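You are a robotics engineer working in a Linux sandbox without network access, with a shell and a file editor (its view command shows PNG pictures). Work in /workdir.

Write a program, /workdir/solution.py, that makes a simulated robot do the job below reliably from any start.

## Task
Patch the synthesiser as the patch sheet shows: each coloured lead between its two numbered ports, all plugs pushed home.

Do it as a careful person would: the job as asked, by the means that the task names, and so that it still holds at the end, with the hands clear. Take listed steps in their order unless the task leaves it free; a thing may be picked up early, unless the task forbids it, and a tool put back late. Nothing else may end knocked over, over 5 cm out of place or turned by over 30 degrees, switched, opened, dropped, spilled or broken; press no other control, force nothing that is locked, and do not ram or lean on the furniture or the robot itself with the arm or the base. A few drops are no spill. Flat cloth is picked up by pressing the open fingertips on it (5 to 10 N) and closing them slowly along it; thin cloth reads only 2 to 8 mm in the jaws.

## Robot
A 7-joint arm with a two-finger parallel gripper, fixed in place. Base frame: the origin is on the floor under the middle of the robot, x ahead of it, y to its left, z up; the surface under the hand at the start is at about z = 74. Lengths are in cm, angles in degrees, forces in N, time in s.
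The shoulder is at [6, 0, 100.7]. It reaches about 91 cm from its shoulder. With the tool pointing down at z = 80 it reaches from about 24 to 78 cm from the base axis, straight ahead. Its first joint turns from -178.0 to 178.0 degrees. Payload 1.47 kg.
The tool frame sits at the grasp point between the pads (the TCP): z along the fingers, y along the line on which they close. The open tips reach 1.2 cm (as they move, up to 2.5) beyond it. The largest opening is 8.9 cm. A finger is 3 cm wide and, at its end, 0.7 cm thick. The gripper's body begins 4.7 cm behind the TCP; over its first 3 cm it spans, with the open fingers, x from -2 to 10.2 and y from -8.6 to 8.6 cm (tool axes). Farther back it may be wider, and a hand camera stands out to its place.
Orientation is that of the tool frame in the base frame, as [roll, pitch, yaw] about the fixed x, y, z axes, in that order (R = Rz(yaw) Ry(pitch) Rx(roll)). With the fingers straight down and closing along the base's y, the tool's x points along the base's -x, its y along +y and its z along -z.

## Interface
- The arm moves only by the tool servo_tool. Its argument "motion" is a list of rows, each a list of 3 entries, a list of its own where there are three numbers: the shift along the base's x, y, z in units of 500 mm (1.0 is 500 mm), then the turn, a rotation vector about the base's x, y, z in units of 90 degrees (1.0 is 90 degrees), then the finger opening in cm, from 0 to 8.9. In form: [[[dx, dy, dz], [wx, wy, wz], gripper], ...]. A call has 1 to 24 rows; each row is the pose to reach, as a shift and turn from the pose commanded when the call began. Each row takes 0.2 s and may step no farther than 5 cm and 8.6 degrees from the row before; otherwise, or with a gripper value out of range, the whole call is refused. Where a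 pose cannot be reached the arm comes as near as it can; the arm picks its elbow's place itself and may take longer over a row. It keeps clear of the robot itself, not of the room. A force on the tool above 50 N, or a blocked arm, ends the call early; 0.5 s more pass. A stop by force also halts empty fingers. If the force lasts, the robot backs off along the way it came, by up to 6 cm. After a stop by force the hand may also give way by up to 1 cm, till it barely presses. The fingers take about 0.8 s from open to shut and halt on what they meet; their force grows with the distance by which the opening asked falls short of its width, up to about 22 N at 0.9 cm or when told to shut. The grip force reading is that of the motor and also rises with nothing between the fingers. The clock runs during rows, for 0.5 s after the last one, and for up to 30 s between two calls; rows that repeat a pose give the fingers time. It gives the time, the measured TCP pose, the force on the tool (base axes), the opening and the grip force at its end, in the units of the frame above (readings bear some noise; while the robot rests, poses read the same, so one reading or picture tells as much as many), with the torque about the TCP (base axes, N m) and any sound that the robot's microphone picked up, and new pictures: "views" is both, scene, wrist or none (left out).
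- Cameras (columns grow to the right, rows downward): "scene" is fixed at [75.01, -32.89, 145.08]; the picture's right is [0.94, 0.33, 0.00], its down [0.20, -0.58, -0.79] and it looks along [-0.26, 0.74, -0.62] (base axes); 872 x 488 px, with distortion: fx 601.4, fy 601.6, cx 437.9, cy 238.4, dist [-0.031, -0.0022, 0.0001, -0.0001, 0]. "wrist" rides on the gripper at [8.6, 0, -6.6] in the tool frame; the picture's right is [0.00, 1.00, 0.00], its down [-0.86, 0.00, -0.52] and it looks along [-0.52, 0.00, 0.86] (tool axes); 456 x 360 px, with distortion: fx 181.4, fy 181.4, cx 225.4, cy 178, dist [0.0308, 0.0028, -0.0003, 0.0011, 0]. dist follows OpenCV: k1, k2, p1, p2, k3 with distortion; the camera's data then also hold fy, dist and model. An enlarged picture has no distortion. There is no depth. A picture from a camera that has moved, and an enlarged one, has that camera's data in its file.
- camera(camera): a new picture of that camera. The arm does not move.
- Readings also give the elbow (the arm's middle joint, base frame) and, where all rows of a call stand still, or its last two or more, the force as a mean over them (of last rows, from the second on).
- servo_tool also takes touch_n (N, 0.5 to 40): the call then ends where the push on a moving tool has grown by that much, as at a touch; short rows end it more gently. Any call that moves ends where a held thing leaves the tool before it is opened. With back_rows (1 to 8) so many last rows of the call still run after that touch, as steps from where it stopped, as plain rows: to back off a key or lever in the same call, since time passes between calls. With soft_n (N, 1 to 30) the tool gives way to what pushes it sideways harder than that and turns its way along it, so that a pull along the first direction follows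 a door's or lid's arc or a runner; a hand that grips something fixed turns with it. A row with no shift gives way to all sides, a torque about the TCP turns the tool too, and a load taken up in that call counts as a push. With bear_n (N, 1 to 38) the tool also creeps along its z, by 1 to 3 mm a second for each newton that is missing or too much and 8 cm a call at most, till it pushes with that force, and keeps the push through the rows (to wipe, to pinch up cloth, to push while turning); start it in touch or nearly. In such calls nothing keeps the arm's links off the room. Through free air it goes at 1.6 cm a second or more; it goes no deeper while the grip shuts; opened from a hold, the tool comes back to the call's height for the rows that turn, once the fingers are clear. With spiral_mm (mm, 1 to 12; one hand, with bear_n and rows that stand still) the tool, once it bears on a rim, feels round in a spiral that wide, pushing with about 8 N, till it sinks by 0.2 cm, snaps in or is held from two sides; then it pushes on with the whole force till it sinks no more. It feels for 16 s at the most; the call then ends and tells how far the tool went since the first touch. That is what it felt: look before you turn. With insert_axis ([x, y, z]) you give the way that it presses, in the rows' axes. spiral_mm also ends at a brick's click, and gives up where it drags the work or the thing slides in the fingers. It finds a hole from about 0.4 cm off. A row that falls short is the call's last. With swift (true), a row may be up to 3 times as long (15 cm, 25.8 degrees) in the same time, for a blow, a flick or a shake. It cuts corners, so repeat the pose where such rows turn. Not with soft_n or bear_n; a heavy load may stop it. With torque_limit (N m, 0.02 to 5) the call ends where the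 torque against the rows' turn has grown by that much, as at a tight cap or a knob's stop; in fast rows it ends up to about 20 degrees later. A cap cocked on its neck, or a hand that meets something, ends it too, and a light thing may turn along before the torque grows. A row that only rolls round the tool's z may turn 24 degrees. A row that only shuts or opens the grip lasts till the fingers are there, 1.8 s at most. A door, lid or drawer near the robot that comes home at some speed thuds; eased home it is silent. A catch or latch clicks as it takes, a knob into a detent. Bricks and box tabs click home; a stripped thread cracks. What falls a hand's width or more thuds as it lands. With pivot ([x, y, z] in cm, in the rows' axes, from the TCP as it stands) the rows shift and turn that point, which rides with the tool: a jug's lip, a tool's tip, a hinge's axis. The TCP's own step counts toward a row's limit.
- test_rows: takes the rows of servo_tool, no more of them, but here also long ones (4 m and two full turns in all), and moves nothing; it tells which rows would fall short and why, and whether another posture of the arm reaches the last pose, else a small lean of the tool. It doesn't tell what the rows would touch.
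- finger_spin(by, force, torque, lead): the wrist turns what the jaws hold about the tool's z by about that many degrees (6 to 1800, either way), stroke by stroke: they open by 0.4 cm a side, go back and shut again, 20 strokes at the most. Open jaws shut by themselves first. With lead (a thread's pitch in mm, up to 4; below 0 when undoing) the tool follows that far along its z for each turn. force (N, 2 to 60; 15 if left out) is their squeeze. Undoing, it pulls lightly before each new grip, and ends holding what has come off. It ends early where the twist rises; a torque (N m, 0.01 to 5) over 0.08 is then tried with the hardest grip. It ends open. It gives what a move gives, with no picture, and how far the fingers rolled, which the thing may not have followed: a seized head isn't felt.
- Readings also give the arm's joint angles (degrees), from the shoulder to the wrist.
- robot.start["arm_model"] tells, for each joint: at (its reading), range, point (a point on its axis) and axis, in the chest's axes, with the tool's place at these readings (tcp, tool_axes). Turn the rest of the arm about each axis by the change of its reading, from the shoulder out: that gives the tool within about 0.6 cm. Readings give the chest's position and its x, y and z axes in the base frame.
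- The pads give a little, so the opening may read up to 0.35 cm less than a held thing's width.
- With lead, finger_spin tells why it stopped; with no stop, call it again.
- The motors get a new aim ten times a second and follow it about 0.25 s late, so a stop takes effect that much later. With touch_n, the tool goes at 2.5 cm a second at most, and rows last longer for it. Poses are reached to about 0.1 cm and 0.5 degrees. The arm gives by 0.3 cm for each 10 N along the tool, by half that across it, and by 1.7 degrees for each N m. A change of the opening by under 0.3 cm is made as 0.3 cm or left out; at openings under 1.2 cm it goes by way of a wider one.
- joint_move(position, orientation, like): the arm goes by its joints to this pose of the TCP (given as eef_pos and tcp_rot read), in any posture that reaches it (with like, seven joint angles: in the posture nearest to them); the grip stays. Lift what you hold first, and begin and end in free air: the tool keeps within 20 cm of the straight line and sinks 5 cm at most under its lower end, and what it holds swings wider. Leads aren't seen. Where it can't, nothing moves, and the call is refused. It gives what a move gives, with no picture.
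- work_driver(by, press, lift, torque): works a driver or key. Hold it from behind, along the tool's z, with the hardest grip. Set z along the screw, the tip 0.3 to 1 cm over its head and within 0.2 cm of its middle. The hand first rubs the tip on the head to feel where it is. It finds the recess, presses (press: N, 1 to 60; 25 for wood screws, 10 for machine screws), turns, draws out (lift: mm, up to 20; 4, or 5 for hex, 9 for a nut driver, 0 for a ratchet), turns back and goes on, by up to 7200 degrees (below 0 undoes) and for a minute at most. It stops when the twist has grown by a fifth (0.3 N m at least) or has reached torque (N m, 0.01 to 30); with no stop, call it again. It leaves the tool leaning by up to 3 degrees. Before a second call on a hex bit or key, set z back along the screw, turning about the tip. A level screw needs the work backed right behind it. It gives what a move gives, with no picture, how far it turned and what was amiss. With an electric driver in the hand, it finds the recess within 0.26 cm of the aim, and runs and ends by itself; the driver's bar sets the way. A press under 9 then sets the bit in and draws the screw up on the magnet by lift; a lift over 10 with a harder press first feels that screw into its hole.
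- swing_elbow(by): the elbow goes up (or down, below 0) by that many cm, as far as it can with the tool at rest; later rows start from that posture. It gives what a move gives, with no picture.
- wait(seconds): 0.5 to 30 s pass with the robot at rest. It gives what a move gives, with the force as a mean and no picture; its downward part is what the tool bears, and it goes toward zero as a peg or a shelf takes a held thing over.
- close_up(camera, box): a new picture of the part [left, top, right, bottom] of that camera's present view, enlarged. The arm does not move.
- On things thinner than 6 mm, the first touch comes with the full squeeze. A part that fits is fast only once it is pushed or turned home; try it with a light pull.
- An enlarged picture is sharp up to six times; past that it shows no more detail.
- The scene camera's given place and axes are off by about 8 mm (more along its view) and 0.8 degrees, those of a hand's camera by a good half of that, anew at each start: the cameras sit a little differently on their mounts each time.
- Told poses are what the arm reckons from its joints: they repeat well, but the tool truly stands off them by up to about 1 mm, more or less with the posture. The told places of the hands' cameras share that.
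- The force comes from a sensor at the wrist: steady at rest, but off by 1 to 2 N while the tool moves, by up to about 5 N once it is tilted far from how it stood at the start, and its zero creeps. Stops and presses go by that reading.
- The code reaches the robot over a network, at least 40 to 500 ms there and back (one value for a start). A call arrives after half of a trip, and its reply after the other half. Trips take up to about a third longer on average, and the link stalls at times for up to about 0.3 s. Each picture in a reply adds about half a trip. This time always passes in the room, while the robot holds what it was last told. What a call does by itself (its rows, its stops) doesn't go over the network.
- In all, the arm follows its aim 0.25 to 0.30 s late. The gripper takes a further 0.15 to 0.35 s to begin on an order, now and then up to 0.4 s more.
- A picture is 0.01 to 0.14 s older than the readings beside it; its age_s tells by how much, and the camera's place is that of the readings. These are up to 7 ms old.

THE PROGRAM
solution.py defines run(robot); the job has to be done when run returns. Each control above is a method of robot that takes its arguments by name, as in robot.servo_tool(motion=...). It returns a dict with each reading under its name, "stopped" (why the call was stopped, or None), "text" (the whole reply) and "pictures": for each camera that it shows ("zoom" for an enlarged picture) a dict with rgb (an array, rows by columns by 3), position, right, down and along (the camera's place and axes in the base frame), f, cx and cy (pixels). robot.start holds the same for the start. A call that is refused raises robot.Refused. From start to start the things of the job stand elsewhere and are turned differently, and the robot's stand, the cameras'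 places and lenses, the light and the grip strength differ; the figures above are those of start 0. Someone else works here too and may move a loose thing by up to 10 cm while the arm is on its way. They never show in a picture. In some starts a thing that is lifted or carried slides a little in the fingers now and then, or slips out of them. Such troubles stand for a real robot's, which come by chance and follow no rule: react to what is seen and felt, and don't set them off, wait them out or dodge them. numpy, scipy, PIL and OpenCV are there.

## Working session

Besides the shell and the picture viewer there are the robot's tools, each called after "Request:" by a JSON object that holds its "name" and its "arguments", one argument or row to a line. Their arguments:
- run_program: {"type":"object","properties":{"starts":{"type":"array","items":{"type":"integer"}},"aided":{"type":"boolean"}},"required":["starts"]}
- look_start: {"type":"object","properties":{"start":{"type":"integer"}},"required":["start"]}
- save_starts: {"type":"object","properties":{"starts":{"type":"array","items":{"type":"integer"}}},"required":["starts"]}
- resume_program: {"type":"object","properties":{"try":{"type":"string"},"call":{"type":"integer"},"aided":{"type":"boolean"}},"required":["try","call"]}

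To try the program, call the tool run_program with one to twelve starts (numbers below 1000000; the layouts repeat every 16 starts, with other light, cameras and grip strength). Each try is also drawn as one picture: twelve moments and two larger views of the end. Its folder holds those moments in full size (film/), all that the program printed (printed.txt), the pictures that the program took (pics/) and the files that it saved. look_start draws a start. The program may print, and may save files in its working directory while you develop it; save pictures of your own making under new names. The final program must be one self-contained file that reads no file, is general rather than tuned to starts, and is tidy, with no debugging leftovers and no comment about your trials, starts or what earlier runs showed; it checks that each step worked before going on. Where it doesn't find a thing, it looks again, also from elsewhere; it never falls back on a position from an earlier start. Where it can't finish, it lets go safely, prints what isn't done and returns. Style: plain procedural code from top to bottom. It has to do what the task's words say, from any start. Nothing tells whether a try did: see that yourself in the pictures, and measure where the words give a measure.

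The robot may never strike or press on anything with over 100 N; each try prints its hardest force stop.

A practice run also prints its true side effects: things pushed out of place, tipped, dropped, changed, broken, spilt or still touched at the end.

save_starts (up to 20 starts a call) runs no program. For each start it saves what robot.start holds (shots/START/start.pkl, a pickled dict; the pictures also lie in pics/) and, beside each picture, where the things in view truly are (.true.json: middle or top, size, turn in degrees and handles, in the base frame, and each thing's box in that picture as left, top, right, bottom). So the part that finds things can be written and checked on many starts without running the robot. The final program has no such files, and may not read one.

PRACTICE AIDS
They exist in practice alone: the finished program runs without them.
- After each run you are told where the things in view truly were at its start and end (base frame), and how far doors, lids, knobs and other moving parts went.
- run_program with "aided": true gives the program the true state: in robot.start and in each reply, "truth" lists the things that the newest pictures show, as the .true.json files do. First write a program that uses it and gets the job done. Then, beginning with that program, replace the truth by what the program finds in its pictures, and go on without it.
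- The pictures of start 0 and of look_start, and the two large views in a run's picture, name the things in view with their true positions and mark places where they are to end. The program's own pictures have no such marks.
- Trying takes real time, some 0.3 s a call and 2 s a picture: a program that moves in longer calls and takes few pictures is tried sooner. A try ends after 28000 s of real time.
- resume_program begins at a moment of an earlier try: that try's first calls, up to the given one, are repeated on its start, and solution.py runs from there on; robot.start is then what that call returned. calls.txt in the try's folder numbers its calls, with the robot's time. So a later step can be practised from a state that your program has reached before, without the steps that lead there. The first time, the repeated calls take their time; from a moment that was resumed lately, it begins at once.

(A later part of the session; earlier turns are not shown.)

View /workdir/v/w.png

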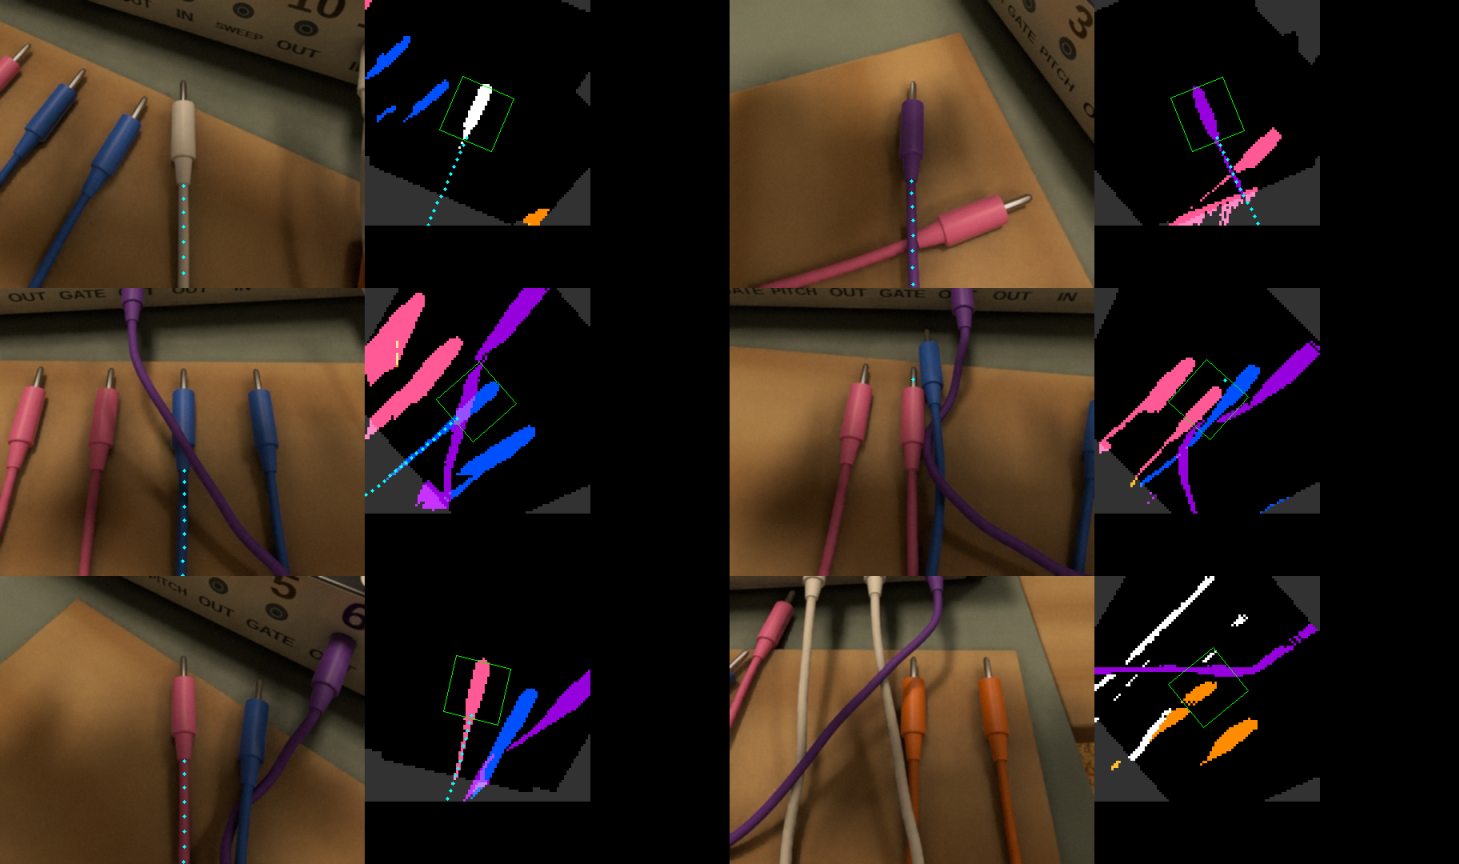

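```bash
cd /workdir && ls && cat build.sh && for f in src/10_base.py src/20_arm.py; do echo "#### $f"; cat $f; done
```

```text
__pycache__
ba.pkl
build.sh
coarse.pkl
dev.py
pics
runs
shots
solution.py
src
start0
t1.py
t10.py
t11.py
t12.py
t13.py
t14.py
t2.py
t3.py
t4.py
t5.py
t6.py
t7.py
t7b.py
t7c.py
t8.py
t9.py
v
#!/bin/bash
cd /workdir
if [ "$1" = final ]; then cat src/[0-9]*.py | grep -v '#DEV$' > solution.py
else cat src/[0-9]*.py src/dev_*.py > solution.py; fi
python3 -m py_compile solution.py
#### src/10_base.py
"""Patch the synthesiser as its patch sheet shows. Lengths in cm, angles in degrees, forces in N."""
from types import SimpleNamespace

import cv2
import numpy as np
from scipy.optimize import least_squares
from scipy.spatial.transform import Rotation

UP = np.array([0.0, 0.0, 1.0])
SHOULDER = np.array([6.0, 0.0, 100.7])
TABLE = 74.0
BOARD = TABLE + 0.4
BOARD_SIZE = (39.0, 20.5)
TAN = np.array([0.33, -0.55])
BOARD_TINTS = [[0.17, -0.27], [0.39, -0.79]]
TABLE_TINTS = [[-0.12, -0.03], [-0.05, -0.24]]
PALE_TINTS = [[-0.015, 0.035], [0.03, -0.07]]

PORTS = 12
PITCH = 3.1
PORT_HEIGHT = 3.6
DISC_RADIUS = 0.56
PANEL_FOOT = 3.0

PIN = 1.4
BARREL = 2.5
RELIEF = 1.1
RADIUS = 0.55
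CABLE = 0.175
PLUG_PARTS = [[(0.0, RADIUS), (BARREL, RADIUS)], [(BARREL, 0.42), (BARREL + RELIEF, 0.27)],
              [(BARREL + RELIEF, CABLE), (BARREL + RELIEF + 0.8, CABLE)]]
UNSURE_PARTS = [[(-PIN, 0.2), (-0.1, 0.2)], [(BARREL + RELIEF + 0.9, 0.5), (BARREL + RELIEF + 1.6, 0.8)]]
GRASP_BEHIND = 1.9
CHART_CELL = 0.15
LOG = []  #DEV

FINGERTIP = 2.5
FINGER_WIDTH = 3.0
FINGER_THICKNESS = 0.7
LEANS = (3.0, 8.0, 13.0, 18.0)
OPEN = 8.9
STRADDLE = 2.1
SHUT = 0.0


# ---------------------------------------------------------------- geometry

def unit(vectors):
    return vectors / np.linalg.norm(vectors, axis=-1, keepdims=True)


def ahead(heading):
    return np.array([np.cos(np.radians(heading)), np.sin(np.radians(heading)), 0.0])


def rightward(heading):
    return ahead(heading - 90.0)


def bearing(vector):
    return float(np.degrees(np.arctan2(vector[1], vector[0])))


def wrap(angle):
    return (angle + 180.0) % 360.0 - 180.0


def at_height(point, z):
    return np.array([point[0], point[1], z])


def hand(heading, lean, roll=0.0):
    """Tool orientation: fingers down, leaning towards the heading, the camera behind them."""
    down = Rotation.from_matrix(np.diag([-1.0, 1.0, -1.0]))
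    return Rotation.from_euler("ZXY", [heading, roll, -lean], degrees=True) * down


def camera_axes(pic):
    return np.array([pic["right"], pic["down"], pic["along"]], float)


def project(pic, points):
    """Pixels of points given in the base frame; points behind the camera land far outside."""
    q = (np.asarray(points, float) - pic["position"]) @ camera_axes(pic).T
    depth = np.maximum(q[..., 2], 1e-3)
    x, y = np.clip(q[..., 0] / depth, -4, 4), np.clip(q[..., 1] / depth, -4, 4)
    if pic.get("dist") is not None:
        k1, k2, p1, p2, k3 = pic["dist"]
        r2 = np.minimum(x * x + y * y, 4.0)
        radial = 1 + r2 * (k1 + r2 * (k2 + r2 * k3))
        x, y = (x * radial + 2 * p1 * x * y + p2 * (r2 + 2 * x * x),
                y * radial + 2 * p2 * x * y + p1 * (r2 + 2 * y * y))
    return np.stack([pic["cx"] + pic["f"] * x, pic["cy"] + pic.get("fy", pic["f"]) * y], -1)


def in_view(pic, points, margin=0.0):
    uv = project(pic, points)
    rows, cols = pic["rgb"].shape[:2]
    return np.all((uv >= margin) & (uv <= np.array([cols, rows]) - 1 - margin), axis=-1)


def rays(pic, pixels):
    """Directions in the base frame of these pixels."""
    lens = np.array([[pic["f"], 0, pic["cx"]], [0, pic.get("fy", pic["f"]), pic["cy"]], [0, 0, 1]], float)
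    dist = np.zeros(5) if pic.get("dist") is None else np.array(pic["dist"], float)
    flat = cv2.undistortPoints(np.array(pixels, float).reshape(-1, 1, 2), lens, dist).reshape(-1, 2)
    return unit(np.c_[flat, np.ones(len(flat))] @ camera_axes(pic))


def sample(pic, image, points):
    """Values of an image taken by this camera at a two-dimensional array of points."""
    uv = project(pic, points).astype(np.float32)
    return cv2.remap(image, uv[..., 0], uv[..., 1], cv2.INTER_LINEAR)


def plane(middle, across, down, width, height, cell):
    """A grid of points on a plane, rows by columns by 3."""
    xs = (np.arange(round(width / cell) + 1) - round(width / cell) / 2) * cell
    ys = (np.arange(round(height / cell) + 1) - round(height / cell) / 2) * cell
    return middle + xs[None, :, None] * across + ys[:, None, None] * down


def remounted(pic, mount):
    """The picture with its camera shifted and turned by the error of its mount."""
    axes = camera_axes(pic)
    right, down, along = Rotation.from_rotvec(mount[3:], degrees=True).as_matrix() @ axes
    return dict(pic, position=np.asarray(pic["position"]) + mount[:3] @ axes, right=right, down=down, along=along)


def log_grey(pic):
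    return np.log(pic["rgb"].astype(np.float32).mean(2) + 8)


def tint(rgb):
    """Colour without its brightness: the logarithms of red and of blue over green."""
    logs = np.log(np.asarray(rgb, np.float32) + 4)
    return logs[..., [0, 2]] - logs[..., [1]]


#### src/20_arm.py
# ---------------------------------------------------------------- moving and taking pictures

def tool_pose(job):
    return (np.array(job.last["eef_pos"], float),
            Rotation.from_euler("xyz", job.last["tcp_rot"], degrees=True))


def felt_force(job):
    return np.array(job.last.get("mean force", job.last["force"]), float)


def row(shift, turn, grip):
    return [[float(v) / 50 for v in shift], [float(v) / 90 for v in turn], float(grip)]


def servo(job, rows, **options):
    job.last = job.robot.servo_tool(motion=rows, **options)
    job.grip = rows[-1][2]
    trace(job)  #DEV
    return job.last["stopped"] is None


def nudge(job, shift=(0, 0, 0), turn=(0, 0, 0), grip=None, steps=1, rest=1, **options):
    """A short move from the pose last commanded."""
    grip = job.grip if grip is None else grip
    rows = [row(np.multiply(shift, k / steps), np.multiply(turn, k / steps), grip) for k in range(1, steps + 1)]
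    return servo(job, rows + rows[-1:] * rest, **options)


def move(job, position, rotation, grip=None, stride=3.5, rest=1, **options):
    """A straight move through free air; tells whether the tool got there."""
    for _ in range(4):
        here, turned = tool_pose(job)
        shift, turn = position - here, (rotation * turned.inv()).as_rotvec(degrees=True)
        steps = int(max(np.linalg.norm(shift) / stride, np.linalg.norm(turn) / 7.0)) + 1
        part = min(1.0, 20 / steps)
        if not nudge(job, shift * part, turn * part, grip, min(steps, 20), rest, **options):
            return False
        if part == 1.0:
            break
    here, turned = tool_pose(job)
    return np.linalg.norm(here - position) < 0.5 and (rotation * turned.inv()).magnitude() < np.radians(3)


def within_reach(job, poses):
    """Whether the arm, in its present posture, can pass through these poses."""
    here, turned = tool_pose(job)
    rows = [row(p - here, (r * turned.inv()).as_rotvec(degrees=True), job.grip) for p, r in poses]
    text = job.robot.test_rows(motion=rows)["text"]
    if "every row is in reach" not in text: note(job, "reach", text)  #DEV
    return "every row is in reach" in text


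def change_posture(job, position, rotation, side):
    """Go by the joints to a pose in free air, with the last joint wound to the given side."""
    like = [bearing(position - SHOULDER), 15.0, 0.0, 105.0, 0.0, 45.0, 165.0 * side]
    try:
        job.last = job.robot.joint_move(position=position.tolist(), like=like,
                                        orientation=rotation.as_euler("xyz", degrees=True).tolist())
    except job.robot.Refused as why:
        note(job, "refused", why)  #DEV
        return False
    trace(job)  #DEV
    return job.last["stopped"] is None


def wrist_picture(job):
    pic = job.robot.camera(camera="wrist")["pictures"]["wrist"]
    keep(job, pic)  #DEV
    return remounted(pic, job.mount)


def wrist_close_up(job, point, times):
    """An enlarged picture of the hand camera round a point in the base frame."""
    here, turned = tool_pose(job)
    lens = job.lens
    pic = dict(lens, position=here + turned.apply(lens["position"]),
               **{axis: turned.apply(lens[axis]) for axis in ("right", "down", "along")})
    size = np.array(lens["rgb"].shape[1::-1], float)
    corner = np.clip(project(remounted(pic, job.mount), point) - size / times / 2, 0, size - size / times)
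    box = [int(round(v)) for v in (*corner, *(corner + size / times))]
    pic = job.robot.close_up(camera="wrist", box=box)["pictures"]["zoom"]
    keep(job, pic)  #DEV
    return remounted(pic, job.mount)


def lens_on_tool(reply):
    """The hand camera's data in the tool frame."""
    pic = reply["pictures"]["wrist"]
    back = Rotation.from_euler("xyz", reply["tcp_rot"], degrees=True).inv()
    return dict(pic, position=back.apply(np.asarray(pic["position"]) - reply["eef_pos"]),
                **{axis: back.apply(np.array(pic[axis], float)) for axis in ("right", "down", "along")})
```

```bash
cd /workdir && for f in src/25_board.py src/30_sheet.py src/40_synth.py; do echo "#### $f"; cat $f; done
```

```text
#### src/25_board.py
# ---------------------------------------------------------------- the board with the leads

def search_board(pic):
    """The middle and heading of a tan oblong streaked with thin leads, or None."""
    grid = plane(at_height(SHOULDER, BOARD), rightward(90.0), -ahead(90.0), 180.0, 180.0, 0.25)
    rgb = sample(pic, pic["rgb"], grid)
    shade, lit = tint(rgb), rgb.max(2) > 0.35 * np.percentile(pic["rgb"].max(2), 90)
    tan = lit & (np.abs(shade - TAN) < [0.15, 0.23]).all(2)
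    streaks = lit & (cv2.morphologyEx(shade[..., 1], cv2.MORPH_TOPHAT, np.ones((7, 7), np.uint8)) > 0.3)
    tan, streaks, grid = (cv2.resize(np.float32(m), None, fx=0.25, fy=0.25, interpolation=cv2.INTER_AREA)
                          for m in (tan, streaks, grid))
    offsets = plane(np.zeros(3), rightward(90.0), -ahead(90.0), 52.0, 52.0, 1.0)
    best = (0.33, None)
    for heading in np.arange(0.0, 180.0, 3.0):
        beyond = np.maximum(np.abs(offsets @ rightward(heading)) - BOARD_SIZE[0] / 2,
                            np.abs(offsets @ ahead(heading)) - BOARD_SIZE[1] / 2)
        inside, border = (np.float32(m / m.sum()) for m in (beyond < 0, (beyond > 0.3) & (beyond < 2.3)))
        score = cv2.filter2D(tan, -1, inside - border) * np.minimum(45 * cv2.filter2D(streaks * tan, -1, inside), 1)
        j, i = np.unravel_index(score.argmax(), score.shape)
        if score[j, i] > best[0]:
            away = (grid[j, i] - SHOULDER) @ ahead(heading) > 0
            best = (score[j, i], (grid[j, i].astype(float), heading if away else heading - 180.0))
    return best[1]


#### src/30_sheet.py
# ---------------------------------------------------------------- the patch sheet

def dark_strips(pic):
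    """Corners of the long dark four-sided patches on a light ground: top left first, then clockwise."""
    grey = cv2.GaussianBlur(log_grey(pic), (0, 0), 0.6)
    for level in np.arange(np.percentile(grey, 99) - 0.2, np.percentile(grey, 10), -0.12):
        contours, tree = cv2.findContours((grey > level).astype(np.uint8), cv2.RETR_CCOMP, cv2.CHAIN_APPROX_SIMPLE)
        for k, contour in enumerate(contours):
            if tree[0, k, 3] < 0 or cv2.contourArea(contour) < 400:
                continue
            mask = cv2.drawContours(np.zeros(grey.shape, np.uint8), [contour], 0, 1, -1) & (grey <= level)
            length = max(cv2.minAreaRect(contour)[1])
            mask = cv2.morphologyEx(mask, cv2.MORPH_CLOSE, np.ones((1, int(length / 30) * 2 + 1), np.uint8))
            mask = cv2.morphologyEx(mask, cv2.MORPH_OPEN, np.ones((3, int(length / 16) * 2 + 1), np.uint8))
            count, labels, stats, _ = cv2.connectedComponentsWithStats(mask)
            if count < 2:
                continue
            spots = np.argwhere(labels == 1 + stats[1:, 4].argmax())[:, ::-1].astype(float)
            middle = spots.mean(0)
            axes = np.linalg.svd(spots - middle, full_matrices=False)[2]
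            centre, along, across = rays(pic, [middle, middle + axes[0], middle + axes[1]])
            axes = axes * np.sign([[np.cross(centre, UP) @ (along - centre)], [centre[2] - across[2]]])
            local = (spots - middle) @ axes.T
            corners = spots[[np.argmax(local @ way) for way in ((-1, -1), (1, -1), (1, 1), (-1, 1))]]
            area = cv2.contourArea(corners.astype(np.float32))
            if 5 < np.ptp(local[:, 0]) ** 2 / max(area, 1) < 12 and 0.7 < len(spots) / area < 1.25:
                yield corners


def read_strip(pic, corners):
    """The leads as the dots under the port numbers show them, or None if they don't pair up."""
    flat = np.float32([[0, 0], [500, 0], [500, 60], [0, 60]]) + np.float32([0, 10])
    warp = cv2.getPerspectiveTransform(corners.astype(np.float32), flat)
    strip = cv2.warpPerspective(pic["rgb"], warp, (500, 70)).astype(np.float32)
    columns = np.round(250 + (np.arange(PORTS) - (PORTS - 1) / 2) * 40.3).astype(int)
    dots = np.array([strip[52:58, x - 3:x + 4].mean((0, 1)) for x in columns])
    ground = np.median([strip[52:58, x + 18:x + 23].mean((0, 1)) for x in columns[:-1]], axis=0)
    paper = np.median(strip[2:5, 20:-20].reshape(-1, 3), axis=0)
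    shades = (dots - ground) / np.maximum(paper - ground, 1)
    used = np.flatnonzero(np.abs(shades).max(1) > 0.25)
    if len(used) < 4 or len(used) % 2 or paper.mean() < 1.8 * ground.mean():
        return None
    apart = np.linalg.norm(shades[used, None] - shades[None, used], axis=2) + 9 * np.eye(len(used))
    partner, nearest = apart.argmin(1), np.sort(apart, axis=1)
    if np.any(partner[partner] != np.arange(len(used))) or np.any(nearest[:, 0] > 0.6 * nearest[:, 1]):
        return None
    return [SimpleNamespace(ports=(int(used[i]), int(used[j])), tint=tint(dots[used[[i, j]]].mean(0)) - tint(paper),
                            paper=tint(paper)) for i, j in enumerate(partner) if i < j]


#### src/40_synth.py
# ---------------------------------------------------------------- the synthesiser's row of ports

def port_places(synth):
    """synth is (x, y, z, heading): the middle of the row and the way into the ports. Port 1 comes first."""
    return synth[:3] + ((np.arange(PORTS) - (PORTS - 1) / 2) * PITCH)[:, None] * rightward(synth[3])


def disc_score(face, cell):
    """How much darker each spot of a flattened panel is than its surround on every side."""
    k = int(1.0 / cell)
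    y, x = np.mgrid[-k:k + 1, -k:k + 1] * cell
    r, angle = np.hypot(x, y), np.arctan2(y, x)
    masks = [r < 0.45] + [(r > 0.68) & (r < 0.95) & (np.cos(angle - q * np.pi / 4) > 0.9) for q in range(8)]
    means = [cv2.filter2D(face, -1, m.astype(np.float32) / np.float32(m.sum())) for m in masks]
    return np.min(means[1:], axis=0) - means[0]


def search_ports(pic, near, heading, turn=36.0, depth=16.0, aside=18.0):
    """The best row of twelve dark discs round a guessed place, and how many of them show."""
    grey, cell = log_grey(pic), PITCH / 16
    span = 16 * (PORTS - 1)
    best = (-np.inf, None, 0)
    for h in heading + np.arange(-turn, turn + 1, 2.0):
        for d in np.arange(-depth, depth + 0.1, 0.5):
            grid = plane(at_height(near, TABLE + PORT_HEIGHT) + d * ahead(h), rightward(h), -UP,
                         span * cell + 2 * aside, 3.6, cell)
            score = np.clip(disc_score(sample(pic, grey, grid), cell), -0.1, 0.5)
            width = score.shape[1] - span
            each = np.array([score[5:-5, 16 * k:16 * k + width] for k in range(PORTS)])
            total = each.sum(0)
            j, i = np.unravel_index(total.argmax(), total.shape)
            if total[j, i] > best[0]:
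                best = (total[j, i], np.r_[grid[j + 5, i + span // 2], h], int((each[:, j, i] > 0.15).sum()))
    return best[1], best[2]


def sight_port(pic, grey, place, heading, reach):
    """The pixel at the middle of the port's dark disc near a place, or None if it doesn't show."""
    right = rightward(heading)
    if not in_view(pic, place + 0.95 * np.array([right, -right, UP, -UP])).all():
        return None
    grid = plane(place, right, -UP, 2 + 2 * reach, 2 + 2 * reach, 0.05)
    score = disc_score(sample(pic, grey, grid), 0.05)[20:-20, 20:-20]
    j, i = np.unravel_index(score.argmax(), score.shape)
    if score[j, i] < 0.2 or min(i, j) == 0 or max(i, j) == len(score) - 1:
        return None
    middle = grid[j + 20, i + 20]
    y, x = np.mgrid[-38:39, -38:39] * 0.025
    r = np.hypot(x, y)
    rim = (r > 0.72) & (r < 0.95)
    for _ in range(3):
        patch = sample(pic, grey, plane(middle, right, -UP, 1.9, 1.9, 0.025))
        a, b, c = np.linalg.lstsq(np.c_[np.ones(rim.sum()), x[rim], y[rim]], patch[rim], rcond=None)[0]
        dark = a + b * x + c * y - patch
        weight = np.clip(1.6 * dark / max(np.median(dark[(r > 0.3) & (r < 0.42)]), 0.05) - 0.3, 0, 1)
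        weight = np.where(r < 0.35, 1.0, weight) * (r < 0.75)
        middle = middle + (right * (weight * x).sum() - UP * (weight * y).sum()) / weight.sum()
    if abs(np.sqrt(weight.sum() / np.pi) * 0.025 - DISC_RADIUS) > 0.07:
        return None
    return project(pic, middle)


def sight_ports(pic, synth, reach):
    """Indices and pixels of the free ports that show near where they are expected."""
    grey = log_grey(pic)
    seen = [(k, sight_port(pic, grey, place, synth[3], reach)) for k, place in enumerate(port_places(synth))]
    seen = [(k, uv) for k, uv in seen if uv is not None]
    return np.array([k for k, _ in seen], int), np.array([uv for _, uv in seen]).reshape(-1, 2)


def port_misfit(pic, synth, seen):
    """Distances between sighted and expected ports, as angles of view in milliradians."""
    return ((project(pic, port_places(synth)[seen[0]]) - seen[1]) * 1000 / pic["f"]).ravel()


def fit_synth_and_mount(pics, synth):
    """The synthesiser's place and the error of the camera's mount that fit all these views best."""
    x = np.r_[synth, np.zeros(6)]
    for reach in (1.0, 0.6, 0.4):
        seen = [sight_ports(remounted(pic, x[4:]), x[:4], reach) for pic in pics]

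        def misfit(v):
            return np.concatenate([port_misfit(remounted(pic, v[4:]), v[:4], s) for pic, s in zip(pics, seen)]
                                  + [v[4:] * 3.0, [(v[2] - TABLE - PORT_HEIGHT) * 2.0]])

        fit = least_squares(misfit, x, loss="soft_l1", f_scale=1.5)
        x = fit.x
    return x[:4], x[4:], sum(len(s[0]) for s in seen), float(np.median(np.abs(fit.fun)))


def refit_synth(pics, synth, reaches=(0.9, 0.4)):
    """The synthesiser's place on the table from new views, and the ports that showed."""
    x = synth.copy()
    for reach in reaches:
        seen = [sight_ports(pic, x, reach) for pic in pics]

        def misfit(v):
            now = np.r_[v[:2], synth[2], v[2]]
            return np.concatenate([port_misfit(pic, now, s) for pic, s in zip(pics, seen)]
                                  + [(now - synth) * [1.0, 1.0, 0.0, 0.5]])

        v = least_squares(misfit, x[[0, 1, 3]], loss="soft_l1", f_scale=1.5).x
        x = np.r_[v[:2], synth[2], v[2]]
    good = set()
    for pic, s in zip(pics, seen):
        good |= set(s[0][np.abs(port_misfit(pic, x, s)).reshape(-1, 2).max(1) < 8].tolist())
    return x, good


def survey_synth(job, near, heading):
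    """Find the ports, and use them from several sides to learn how the camera sits on the hand."""
    job.mount = np.zeros(6)
    pics = [wrist_picture(job)]
    synth, count = search_ports(pics[0], near, heading)
    if count < PORTS - 2:
        return False
    side = np.sign(job.last["joint angles"][6])
    for back, aside, height, turn, lean, roll in ((11, 0, 14, 0, 48, 0), (7, -5, 8, 0, 20, -12),
                                                  (7, 7, 8, 22, 20, 10), (10, 0, 7, 0, 0, 0)):
        position = synth[:3] - back * ahead(synth[3]) + side * aside * rightward(synth[3]) + height * UP
        rotation = hand(synth[3] + side * turn, lean, side * roll)
        if within_reach(job, [(position, rotation)]) and move(job, position, rotation, rest=3):
            pics.append(wrist_picture(job))
            pics.append(wrist_close_up(job, synth[:3], 2.0))
    synth, mount, count, misfit = fit_synth_and_mount(pics, synth)
    note(job, "survey", synth, mount, count, misfit)  #DEV
    if len(pics) < 5 or count < 3 * PORTS or misfit > 3.0:
        return False
    job.synth, job.mount = synth, mount
    return True
```

```bash
cd /workdir && for f in src/50_leads.py src/90_run.py src/dev_log.py; do echo "#### $f"; cat $f; done
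```

```text
#### src/50_leads.py
# ---------------------------------------------------------------- seeing leads and plugs

def chroma(tints):
    """How the shares of red, green and blue in a tint differ from grey."""
    rgb = np.insert(np.exp(np.float32(tints)), 1, 1.0, axis=-1)
    return rgb / rgb.sum(-1, keepdims=True) - 1 / 3


def likeness(colours, first, last):
    """Grows steeply as colours near the range from one colour to another."""
    along = np.clip((colours - first) @ (last - first) / ((last - first) @ (last - first)), 0, 1)
    return (((colours - first - along[..., None] * (last - first)) ** 2).sum(-1) + 1e-4) ** -2.0


def with_shares(job, pic, distance):
    """The picture, with how much each pixel looks like each lead. The leads are about that far away."""
    rgb = cv2.GaussianBlur(pic["rgb"].astype(np.float32), (0, 0), 0.7)
    colours = chroma(tint(rgb) - job.leads[0].paper)
    pale = [np.linalg.norm(lead.tint) < 0.2 for lead in job.leads]
    ranges = [chroma(PALE_TINTS) if is_pale else chroma(lead.tint) * [[0.7], [1.5]]
              for lead, is_pale in zip(job.leads, pale)] + [chroma(BOARD_TINTS), chroma(TABLE_TINTS)]
    shares = np.stack([likeness(colours, *ends) for ends in ranges], -1)
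    shares /= shares.sum(2, keepdims=True)
    size = min(int(1.6 * pic["f"] / distance), 100) * 2 + 1
    grey = np.log(rgb.mean(2) + 4)
    ground = cv2.medianBlur(np.uint8(grey * 40), size)
    on_board = cv2.medianBlur(np.uint8(shares[..., -2] > 0.5), size) > 0
    level = np.where(on_board, ground / 40 - 0.1, cv2.dilate(ground, np.ones((size, size), np.uint8)) / 40 + 0.15)
    for k in np.flatnonzero(pale):
        shares[..., k] *= np.clip(0.5 + (grey - level) / 0.15, 0, 1)
    thin = max(int(0.19 * pic["f"] / distance), 1) // 2 * 2 + 1
    shares = cv2.morphologyEx(np.float32(shares[..., :-2]), cv2.MORPH_OPEN,
                              cv2.getStructuringElement(cv2.MORPH_ELLIPSE, (thin, thin)))
    v, u = np.indices(grey.shape)
    sight = rays(pic, np.stack([u, v], -1)).reshape(*grey.shape, 3) @ np.transpose(pic["hand axes"])
    x, y = sight[..., 0] / sight[..., 2], sight[..., 1] / sight[..., 2]
    shares[(y > 0.7) | ((y > 0.14) & (np.abs(x) > 0.29))] = np.nan
    return dict(pic, shares=shares)


def shares_at(views, points):
    """Each view's shares at a two-dimensional array of points; NaN where the view doesn't show one."""
    found = np.array([np.stack([sample(view, view["shares"][..., k], points)
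                                for k in range(view["shares"].shape[2])], -1) for view in views])
    found[~np.array([in_view(view, points) for view in views])] = np.nan
    return found


def plug_axis(plug):
    """plug is (x, y, z, heading, pitch): the middle of the barrel's front end and the way it points."""
    return np.cos(np.radians(plug[4])) * ahead(plug[3]) + np.sin(np.radians(plug[4])) * UP


def outside_plug(pic, pixels, plug, parts):
    """How many pixels these lie outside the outline of cones along the plug: (behind, radius) at either end."""
    axis, right = plug_axis(plug), rightward(plug[3])
    angle = np.arange(16)[:, None] * np.pi / 8
    ring = np.cos(angle) * right + np.sin(angle) * np.cross(right, axis)
    distances = []
    for part in parts:
        rims = project(pic, np.concatenate([plug[:3] - behind * axis + radius * ring for behind, radius in part]))
        hull = rims[cv2.convexHull(np.float32(rims), returnPoints=False)[:, 0]]
        normals = unit((np.roll(hull, -1, 0) - hull) @ [[0, -1], [1, 0]] + 1e-9)
        distances.append((pixels @ normals.T - (hull * normals).sum(1)).max(1))
    return np.min(distances, axis=0)


def fit_plug(views, k, plug):
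    """The pose whose outline fits lead k's colour in all views, and how well it fits (0 to 1)."""
    trust = 3.0 if len(views) == 1 else 0.2
    for blur in (0.2, 0.06):
        samples = []
        for view in views:
            scale = view["f"] / ((plug[:3] - view["position"]) @ view["along"])
            step = max(int(scale * 0.07), 1)
            pixels = np.stack(np.indices(view["shares"].shape[:2])[::-1, ::step, ::step], -1).reshape(-1, 2)
            pixels = pixels[np.abs(pixels - project(view, plug[:3])).max(1) < 6 * scale]
            pixels = pixels[outside_plug(view, pixels, plug, PLUG_PARTS) < (0.3 + 2 * blur) * scale]
            pixels = pixels[outside_plug(view, pixels, plug, UNSURE_PARTS) > 0]
            shares = view["shares"][pixels[:, 1], pixels[:, 0]]
            weight = np.nan_to_num(1 - shares.sum(1) + shares[:, k]).clip(0, 1)
            if weight.sum() * (step / scale) ** 2 > 3.0:
                samples.append((view, scale, pixels, np.nan_to_num(shares[:, k]), weight * step / scale))
        if not samples:
            return plug, 0.0

        def misfit(pose):
            parts = [weight * (np.clip(0.5 - outside_plug(view, pixels, pose, PLUG_PARTS)
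                                       / max(3 * blur * scale, 2.0), 0, 1) - own)
                     for view, scale, pixels, own, weight in samples]
            return np.concatenate(parts + [[(pose[2] - BOARD - RADIUS) * trust, pose[4] * trust / 30]])

        plug = least_squares(misfit, plug, x_scale=[1, 1, 1, 20, 20], max_nfev=25).x
    quality = []
    for view, scale, pixels, own, weight in samples:
        outside = outside_plug(view, pixels, plug, PLUG_PARTS) / scale
        inner, outer = weight * (outside < -0.08), weight * (outside > 0.1)
        quality.append(own @ inner / (inner.sum() + 1e-6) - own @ outer / (outer.sum() + 1e-6))
    return plug, float(np.mean(quality))


def is_loose(job, views, plug):
    """Whether what was sighted lies before the panel and is not one of the plugs already in it."""
    middle = plug[:3] - BARREL / 2 * plug_axis(plug)
    sights = unit(middle - np.array([view["position"] for view in views]))
    for seated in port_places(job.synth)[list(job.seated)] - BARREL / 2 * ahead(job.synth[3]):
        if np.linalg.norm(np.cross(sights, seated - middle), axis=1).max() < 1.2:
            return False
    return (job.synth[:3] - middle) @ ahead(job.synth[3]) > 0.3


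def find_plugs(job, views, k, middle, width, depth):
    """The loose plugs of lead k in an oblong patch of the table, the clearest first."""
    heading = job.synth[3]
    offsets = plane(np.zeros(3), rightward(heading), -ahead(heading), 7.2, 7.2, 0.2)
    headings = heading + np.arange(0.0, 360.0, 12.0)
    templates = []
    for h in headings:
        behind, aside = 1.25 - offsets @ ahead(h), np.abs(offsets @ rightward(h))
        zones = [(1.0, 0.2, 2.3, 0.0, 0.42), (0.3, 2.7, 4.6, 0.0, 0.18), (-0.4, 0.0, 3.0, 1.0, 1.5),
                 (-0.4, -2.0, -1.0, 0.0, 0.6), (-0.3, 3.4, 4.6, 0.55, 1.0)]
        masks = [(behind >= a) & (behind <= b) & (aside >= c) & (aside <= d) for _, a, b, c, d in zones]
        templates.append(np.float32(sum(zone[0] * mask / mask.sum() for zone, mask in zip(zones, masks))))
    grid = plane(at_height(middle, BOARD + RADIUS), rightward(heading), -ahead(heading), width, depth, 0.2)
    rises = [0.0] if len(views) == 1 else [-0.4, 0.0, 0.6, 1.3, 2.0, 2.7]
    scores = []
    for rise in rises:
        shares = shares_at(views, grid + rise * UP)
        own = np.nansum(0.7 * shares[..., k] + 0.3 * shares.sum(3), 0) / np.isfinite(shares[..., k]).sum(0).clip(1)
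        scores.append([cv2.filter2D(np.float32(own), -1, template) - 0.03 * abs(rise) for template in templates])
    scores, plugs = np.array(scores), []
    for _ in range(6):
        r, h, j, i = np.unravel_index(scores.argmax(), scores.shape)
        if scores[r, h, j, i] < 0.6:
            break
        guess = np.r_[grid[j, i] + rises[r] * UP + 1.25 * ahead(headings[h]), headings[h], 0.0]
        LOG.append([scores[r, h, j, i], 0])  #DEV
        scores[:, :, np.linalg.norm(grid - grid[j, i], axis=2) < 1.8] = 0
        if not is_loose(job, views, guess):
            continue
        plug, quality = fit_plug(views, k, guess)
        LOG[-1][1] = quality  #DEV
        if (quality > 0.65 and is_loose(job, views, plug)
                and all(np.linalg.norm(grasp_point(plug) - grasp_point(other)) > 1.0 for other in plugs)):
            plugs.append(plug)
    return plugs


def grasp_point(plug):
    return plug[:3] - GRASP_BEHIND * plug_axis(plug)


def chart_clutter(views, middle, size):
    """Where each lead stands higher than a cable lying flat. The last layer is what too few views show."""
    grid = plane(at_height(middle, 0.0), rightward(90.0), -ahead(90.0), size, size, CHART_CELL)
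    filled = False
    for z in np.arange(BOARD + 5.2, BOARD + 1.1, -0.25):
        shares = shares_at(views, grid + z * UP)
        unseen = np.isfinite(shares[..., :1]).sum(0) < 2
        filled |= (np.fmin.reduce(shares) > 0.5) & ~unseen
    return grid, np.concatenate([filled, unseen], axis=2)


def in_the_way(chart, k, point, heading, margin=0.15):
    """The area of other things in the room that the fingers need to take lead k at this point."""
    grid, filled = chart
    along, aside = np.abs((grid - point) @ ahead(heading) + 0.1), np.abs((grid - point) @ rightward(heading))
    room = (along < FINGER_WIDTH / 2 + 0.15 + margin) & (aside < STRADDLE / 2 + FINGER_THICKNESS + margin - 0.15)
    others = np.delete(filled, k, axis=2).any(2) | (filled[..., k] & (aside > 0.85))
    return (room & others).sum() * CHART_CELL ** 2


def trace_cable(views, k, plug):
    """Points half a centimetre apart along the cable behind a plug, as far as it can be followed."""
    paths = (plug[:3] - (BARREL + RELIEF) * plug_axis(plug))[None, None]
    angles, evidence = np.array([[plug[3] + 180.0, -plug[4]]]), np.ones((1, 1))
    costs = np.zeros(1)
    bends = np.array([[turn, rise] for turn in (-24, -12, -5, 0, 5, 12, 24) for rise in (-10, 0, 10)], float)
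    probes = 0.12 * np.vstack([np.zeros(3), np.eye(3), -np.eye(3)])
    for _ in range(32):
        parent = np.repeat(np.arange(len(paths)), len(bends))
        bend = np.tile(bends, (len(paths), 1))
        angles = (angles[parent] + bend) * [1.0, 0.85]
        turn, rise = np.radians(angles.T)
        tips = paths[parent, -1] + 0.5 * np.c_[np.cos(turn) * np.cos(rise), np.sin(turn) * np.cos(rise), np.sin(rise)]
        tips[:, 2] = np.maximum(tips[:, 2], TABLE + CABLE)
        shares = shares_at(views, tips[:, None] + probes)
        seen = np.nan_to_num(0.6 * shares[..., k] + 0.4 * shares.sum(3), nan=0.4).mean((0, 2))
        costs = costs[parent] - seen + (bend ** 2).sum(1) / 4000
        order = np.argsort(costs)
        best = order[np.sort(np.unique(np.round(tips[order] / 0.12), axis=0, return_index=True)[1])[:60]]
        paths = np.concatenate([paths[parent[best]], tips[best, None]], axis=1)
        evidence = np.c_[evidence[parent[best]], seen[best]]
        angles, costs = angles[best], costs[best]
    lost = np.flatnonzero(np.convolve(evidence[0], np.ones(5) / 5, "valid") < 0.35)
    length = lost[0] if len(lost) else len(paths[0])
    return paths[0, :length], evidence[0, :length]


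def find_edge(pic, line, axis, reach, darkening):
    """How far along the axis a line of points must shift to lie on an edge, and that edge's contrast."""
    shifts = np.arange(-reach, reach + 0.01, 0.02)
    logs = np.log(cv2.GaussianBlur(pic["rgb"].astype(np.float32), (0, 0), 0.8) + 8)
    front, back = (sample(pic, logs, line + (shifts[:, None, None] + d) * axis) for d in (0.06, -0.06))
    steps = np.median(front - back, axis=1)
    contrast = steps.mean(1) if darkening else np.linalg.norm(steps, axis=1)
    return float(shifts[contrast.argmax()]), float(contrast.max())


def top_of_rim(middle, axis):
    """Points on the upper side of the barrel's rim, leaving out where the pin shows."""
    right = unit(np.cross(axis, UP))
    angle = np.radians(np.r_[-55:-19:4, 23:56:4])[:, None]
    return middle + (RADIUS - 0.02) * (np.sin(angle) * right + np.cos(angle) * np.cross(right, axis))


#### src/90_run.py
def truth_plugs(job, colour):
    out = {}
    r = job.robot.camera(camera="scene")["truth"] + job.robot.camera(camera="wrist")["truth"]
    job.truth = r
    for t in r:
        if t["name"] == colour + " synth plug" and t["centre"][2] < 77:
            out[tuple(np.round(t["centre"][:2]))] = t
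    lead = [t for t in r if t["name"] == colour + " synth lead"]
    res = []
    for t in out.values():
        c = np.array(t["centre"]); h = t["yaw"] - 90
        if lead and (c - lead[0]["centre"]) @ ahead(h) < 0: h += 180
        res.append((c + 1.1 * ahead(h), wrap(h), t["tilt"]))
    return res


def push_home(job, port, nose, rotation):
    forward, right = ahead(job.synth[3]), rightward(job.synth[3])
    frame = np.array([forward, right, UP])
    nudge(job, rest=2)
    zero = felt_force(job)

    def state():
        here, turned = tool_pose(job)
        return frame @ (here + turned.apply(nose) - port), frame @ (felt_force(job) - zero), turned
    off, force, turned = state()
    nudge(job, forward * (-off[0] - 0.7), steps=8, rest=0, touch_n=6)
    for k in range(30):
        off, force, turned = state()
        tw = (rotation * turned.inv()).as_rotvec(degrees=True)
        note(job, "push", off, force, frame @ tw, frame @ np.array(job.last["torque"]))
        if -force[0] > 24 or (off[0] > -0.05 and -force[0] > 15): break
        if k in (0, ) or (-force[0] > 10 and k % 3 == 0): wrist_close_up(job, port, 6)
        d = forward * 0.13 + 0.03 * (force[1] * right + force[2] * UP)
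        nudge(job, d, 0.5 * tw, rest=2, pivot=turned.apply(nose).tolist())
    wrist_close_up(job, port, 6)
    for k in range(3):
        off, force, turned = state()
        nudge(job, 0.022 * force @ frame, rest=2)
        note(job, "ease", *state()[:2])
        if np.linalg.norm(state()[1]) < 4: break


def run(robot):
    job = SimpleNamespace(robot=robot, last=robot.start, grip=OPEN, lens=lens_on_tool(robot.start), mount=np.zeros(6), synth=None)
    pl = np.array([t["centre"] for t in robot.start["truth"] if "plug" in t["name"]])
    c = pl.mean(0); h = bearing(pl[0] - pl[-1]) + 90
    side = 1 if wrap(h - bearing(c - SHOULDER)) > 0 else -1
    change_posture(job, c + 16 * UP - 4 * ahead(h), hand(h, 25), side)
    nudge(job, rest=2)
    if not survey_synth(job, c + 11 * ahead(h), h): return
    patch = dict(white=(10, 11), purple=(6, 12), blue=(2, 5), pink=(7, 9), orange=(4, 8))
    for colour, pair in patch.items():
        todo = list(pair)
        while todo:
            S = job.synth
            move(job, S[:3] - 12 * ahead(S[3]) + 11 * UP, hand(S[3], 10), OPEN, rest=2)
            plugs = truth_plugs(job, colour)
            job.tag = dict(colour=colour)
            pic = wrist_picture(job)
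            job.synth, good = refit_synth([pic], job.synth)
            S = job.synth
            note(job, colour, "synth", S, len(good), [(np.round(p[0], 1).tolist(), round(wrap(p[1] - S[3])), p[2]) for p in plugs])
            if not plugs: break
            P = port_places(S); r = rightward(S[3])
            plugs.sort(key=lambda p: p[0] @ r)
            if len(todo) == 2:
                k = -1 if (P[todo[0] - 1] + P[todo[1] - 1]) @ r > (plugs[0][0] + plugs[-1][0]) @ r else 0
            else: k = 0
            nose, ph, tilt = plugs[k]; n = todo.pop(k)
            job.tag = dict(colour=colour, port=n)
            R = hand(ph)
            g = at_height(nose - 1.9 * ahead(ph) - R.apply([0, 0, FINGERTIP]), BOARD + 2.72)
            move(job, g + 9 * UP + 4 * ahead(ph), R, OPEN, rest=2)
            wrist_close_up(job, nose - 2 * ahead(ph), 2.5)
            move(job, g + 4.5 * UP, R, STRADDLE, rest=2)
            wrist_close_up(job, nose - 2 * ahead(ph), 3)
            move(job, g + 0.8 * UP, R)
            nudge(job, -1.6 * UP, steps=12, rest=0, touch_n=3)
            nudge(job, 0.1 * UP)
            nudge(job, grip=SHUT, rest=4)
            here, turned = tool_pose(job)
            N = turned.inv().apply(nose - here)
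            note(job, "grip", job.last["grip_width"], here[2], N)
            job.tag["N"] = N
            wrist_close_up(job, nose, 6)
            move(job, here + 4.4 * UP, R)
            R = hand(S[3]); F = ahead(S[3]); port = P[n - 1]
            t = port - R.apply(N)
            move(job, t - 2.6 * F + 1.8 * UP, R, stride=2.5)
            move(job, t - 2.3 * F, R, rest=2)
            pic = wrist_picture(job); z = wrist_close_up(job, port - 1.2 * F, 6)
            seen = sight_port(z, log_grey(z), port, S[3], 0.5)
            if seen is not None:
                fit = least_squares(lambda v: project(z, port + v[0] * r + v[1] * UP) - seen, [0, 0]).x
                port = port + fit[0] * r + fit[1] * UP
                note(job, "port fix", fit)
            move(job, port - R.apply(N) - 2.0 * F, R, rest=1)
            push_home(job, port, N, R)
            nudge(job, grip=STRADDLE - 0.2, rest=3)
            wrist_close_up(job, port, 6)
            here, turned = tool_pose(job)
            move(job, here + 3.5 * UP - 0.7 * F, R, rest=2)
            wrist_close_up(job, port, 4)
            move(job, here + 7 * UP - 5 * F, R, OPEN, rest=2)
            wrist_close_up(job, port, 4)
    S = job.synth
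    move(job, S[:3] - 12 * ahead(S[3]) + 11 * UP, hand(S[3], 10), OPEN, rest=2)
    truth_plugs(job, "blue")
    wrist_picture(job)
    note(job, [t for t in job.truth if "synthe" in t["name"]][:1])
#### src/dev_log.py


import pickle as _pickle
_OUT = []
_PICS = []


def _fmt(v):
    if isinstance(v, np.ndarray): return str(np.round(v.astype(float), 2).tolist())
    if isinstance(v, (float, np.floating)): return "%.2f" % v
    return str(v)


def note(job, *a):
    _OUT.append("%6.1f " % job.last["clock"] + " ".join(_fmt(v) for v in a))


def trace(job):
    r = job.last
    extra = [l for l in r["text"].split("\n") if ":" not in l or l.split(":")[0] not in (
        "clock", "eef_pos", "tcp_rot", "force", "mean force", "torque", "grip_width", "grasp_force", "joint angles", "elbow",
        "joints allow a turn about the tool's z of", "chest position", "chest axes")]
    note(job, "   .", r["eef_pos"], r["tcp_rot"], r["force"], r["grip_width"], "j7", r["joint angles"][6], *extra)


def keep(job, pic):
    import sys
    f = sys._getframe(2)
    _PICS.append(dict(pic=pic, mount=job.mount.copy(), synth=None if job.synth is None else job.synth.copy(),
                      pos=job.last["eef_pos"], rot=job.last["tcp_rot"], by=f.f_code.co_name, clock=job.last["clock"],
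                      tag=dict(getattr(job, "tag", {})), truth=getattr(job, "truth", None)))
    note(job, "   pic", len(_PICS) - 1, f.f_code.co_name)


_run = run


def run(robot):
    try:
        _run(robot)
    finally:
        open("out.txt", "w").write("\n".join(_OUT) + "\n")
        _pickle.dump(_PICS, open("pics.pkl", "wb"))
```

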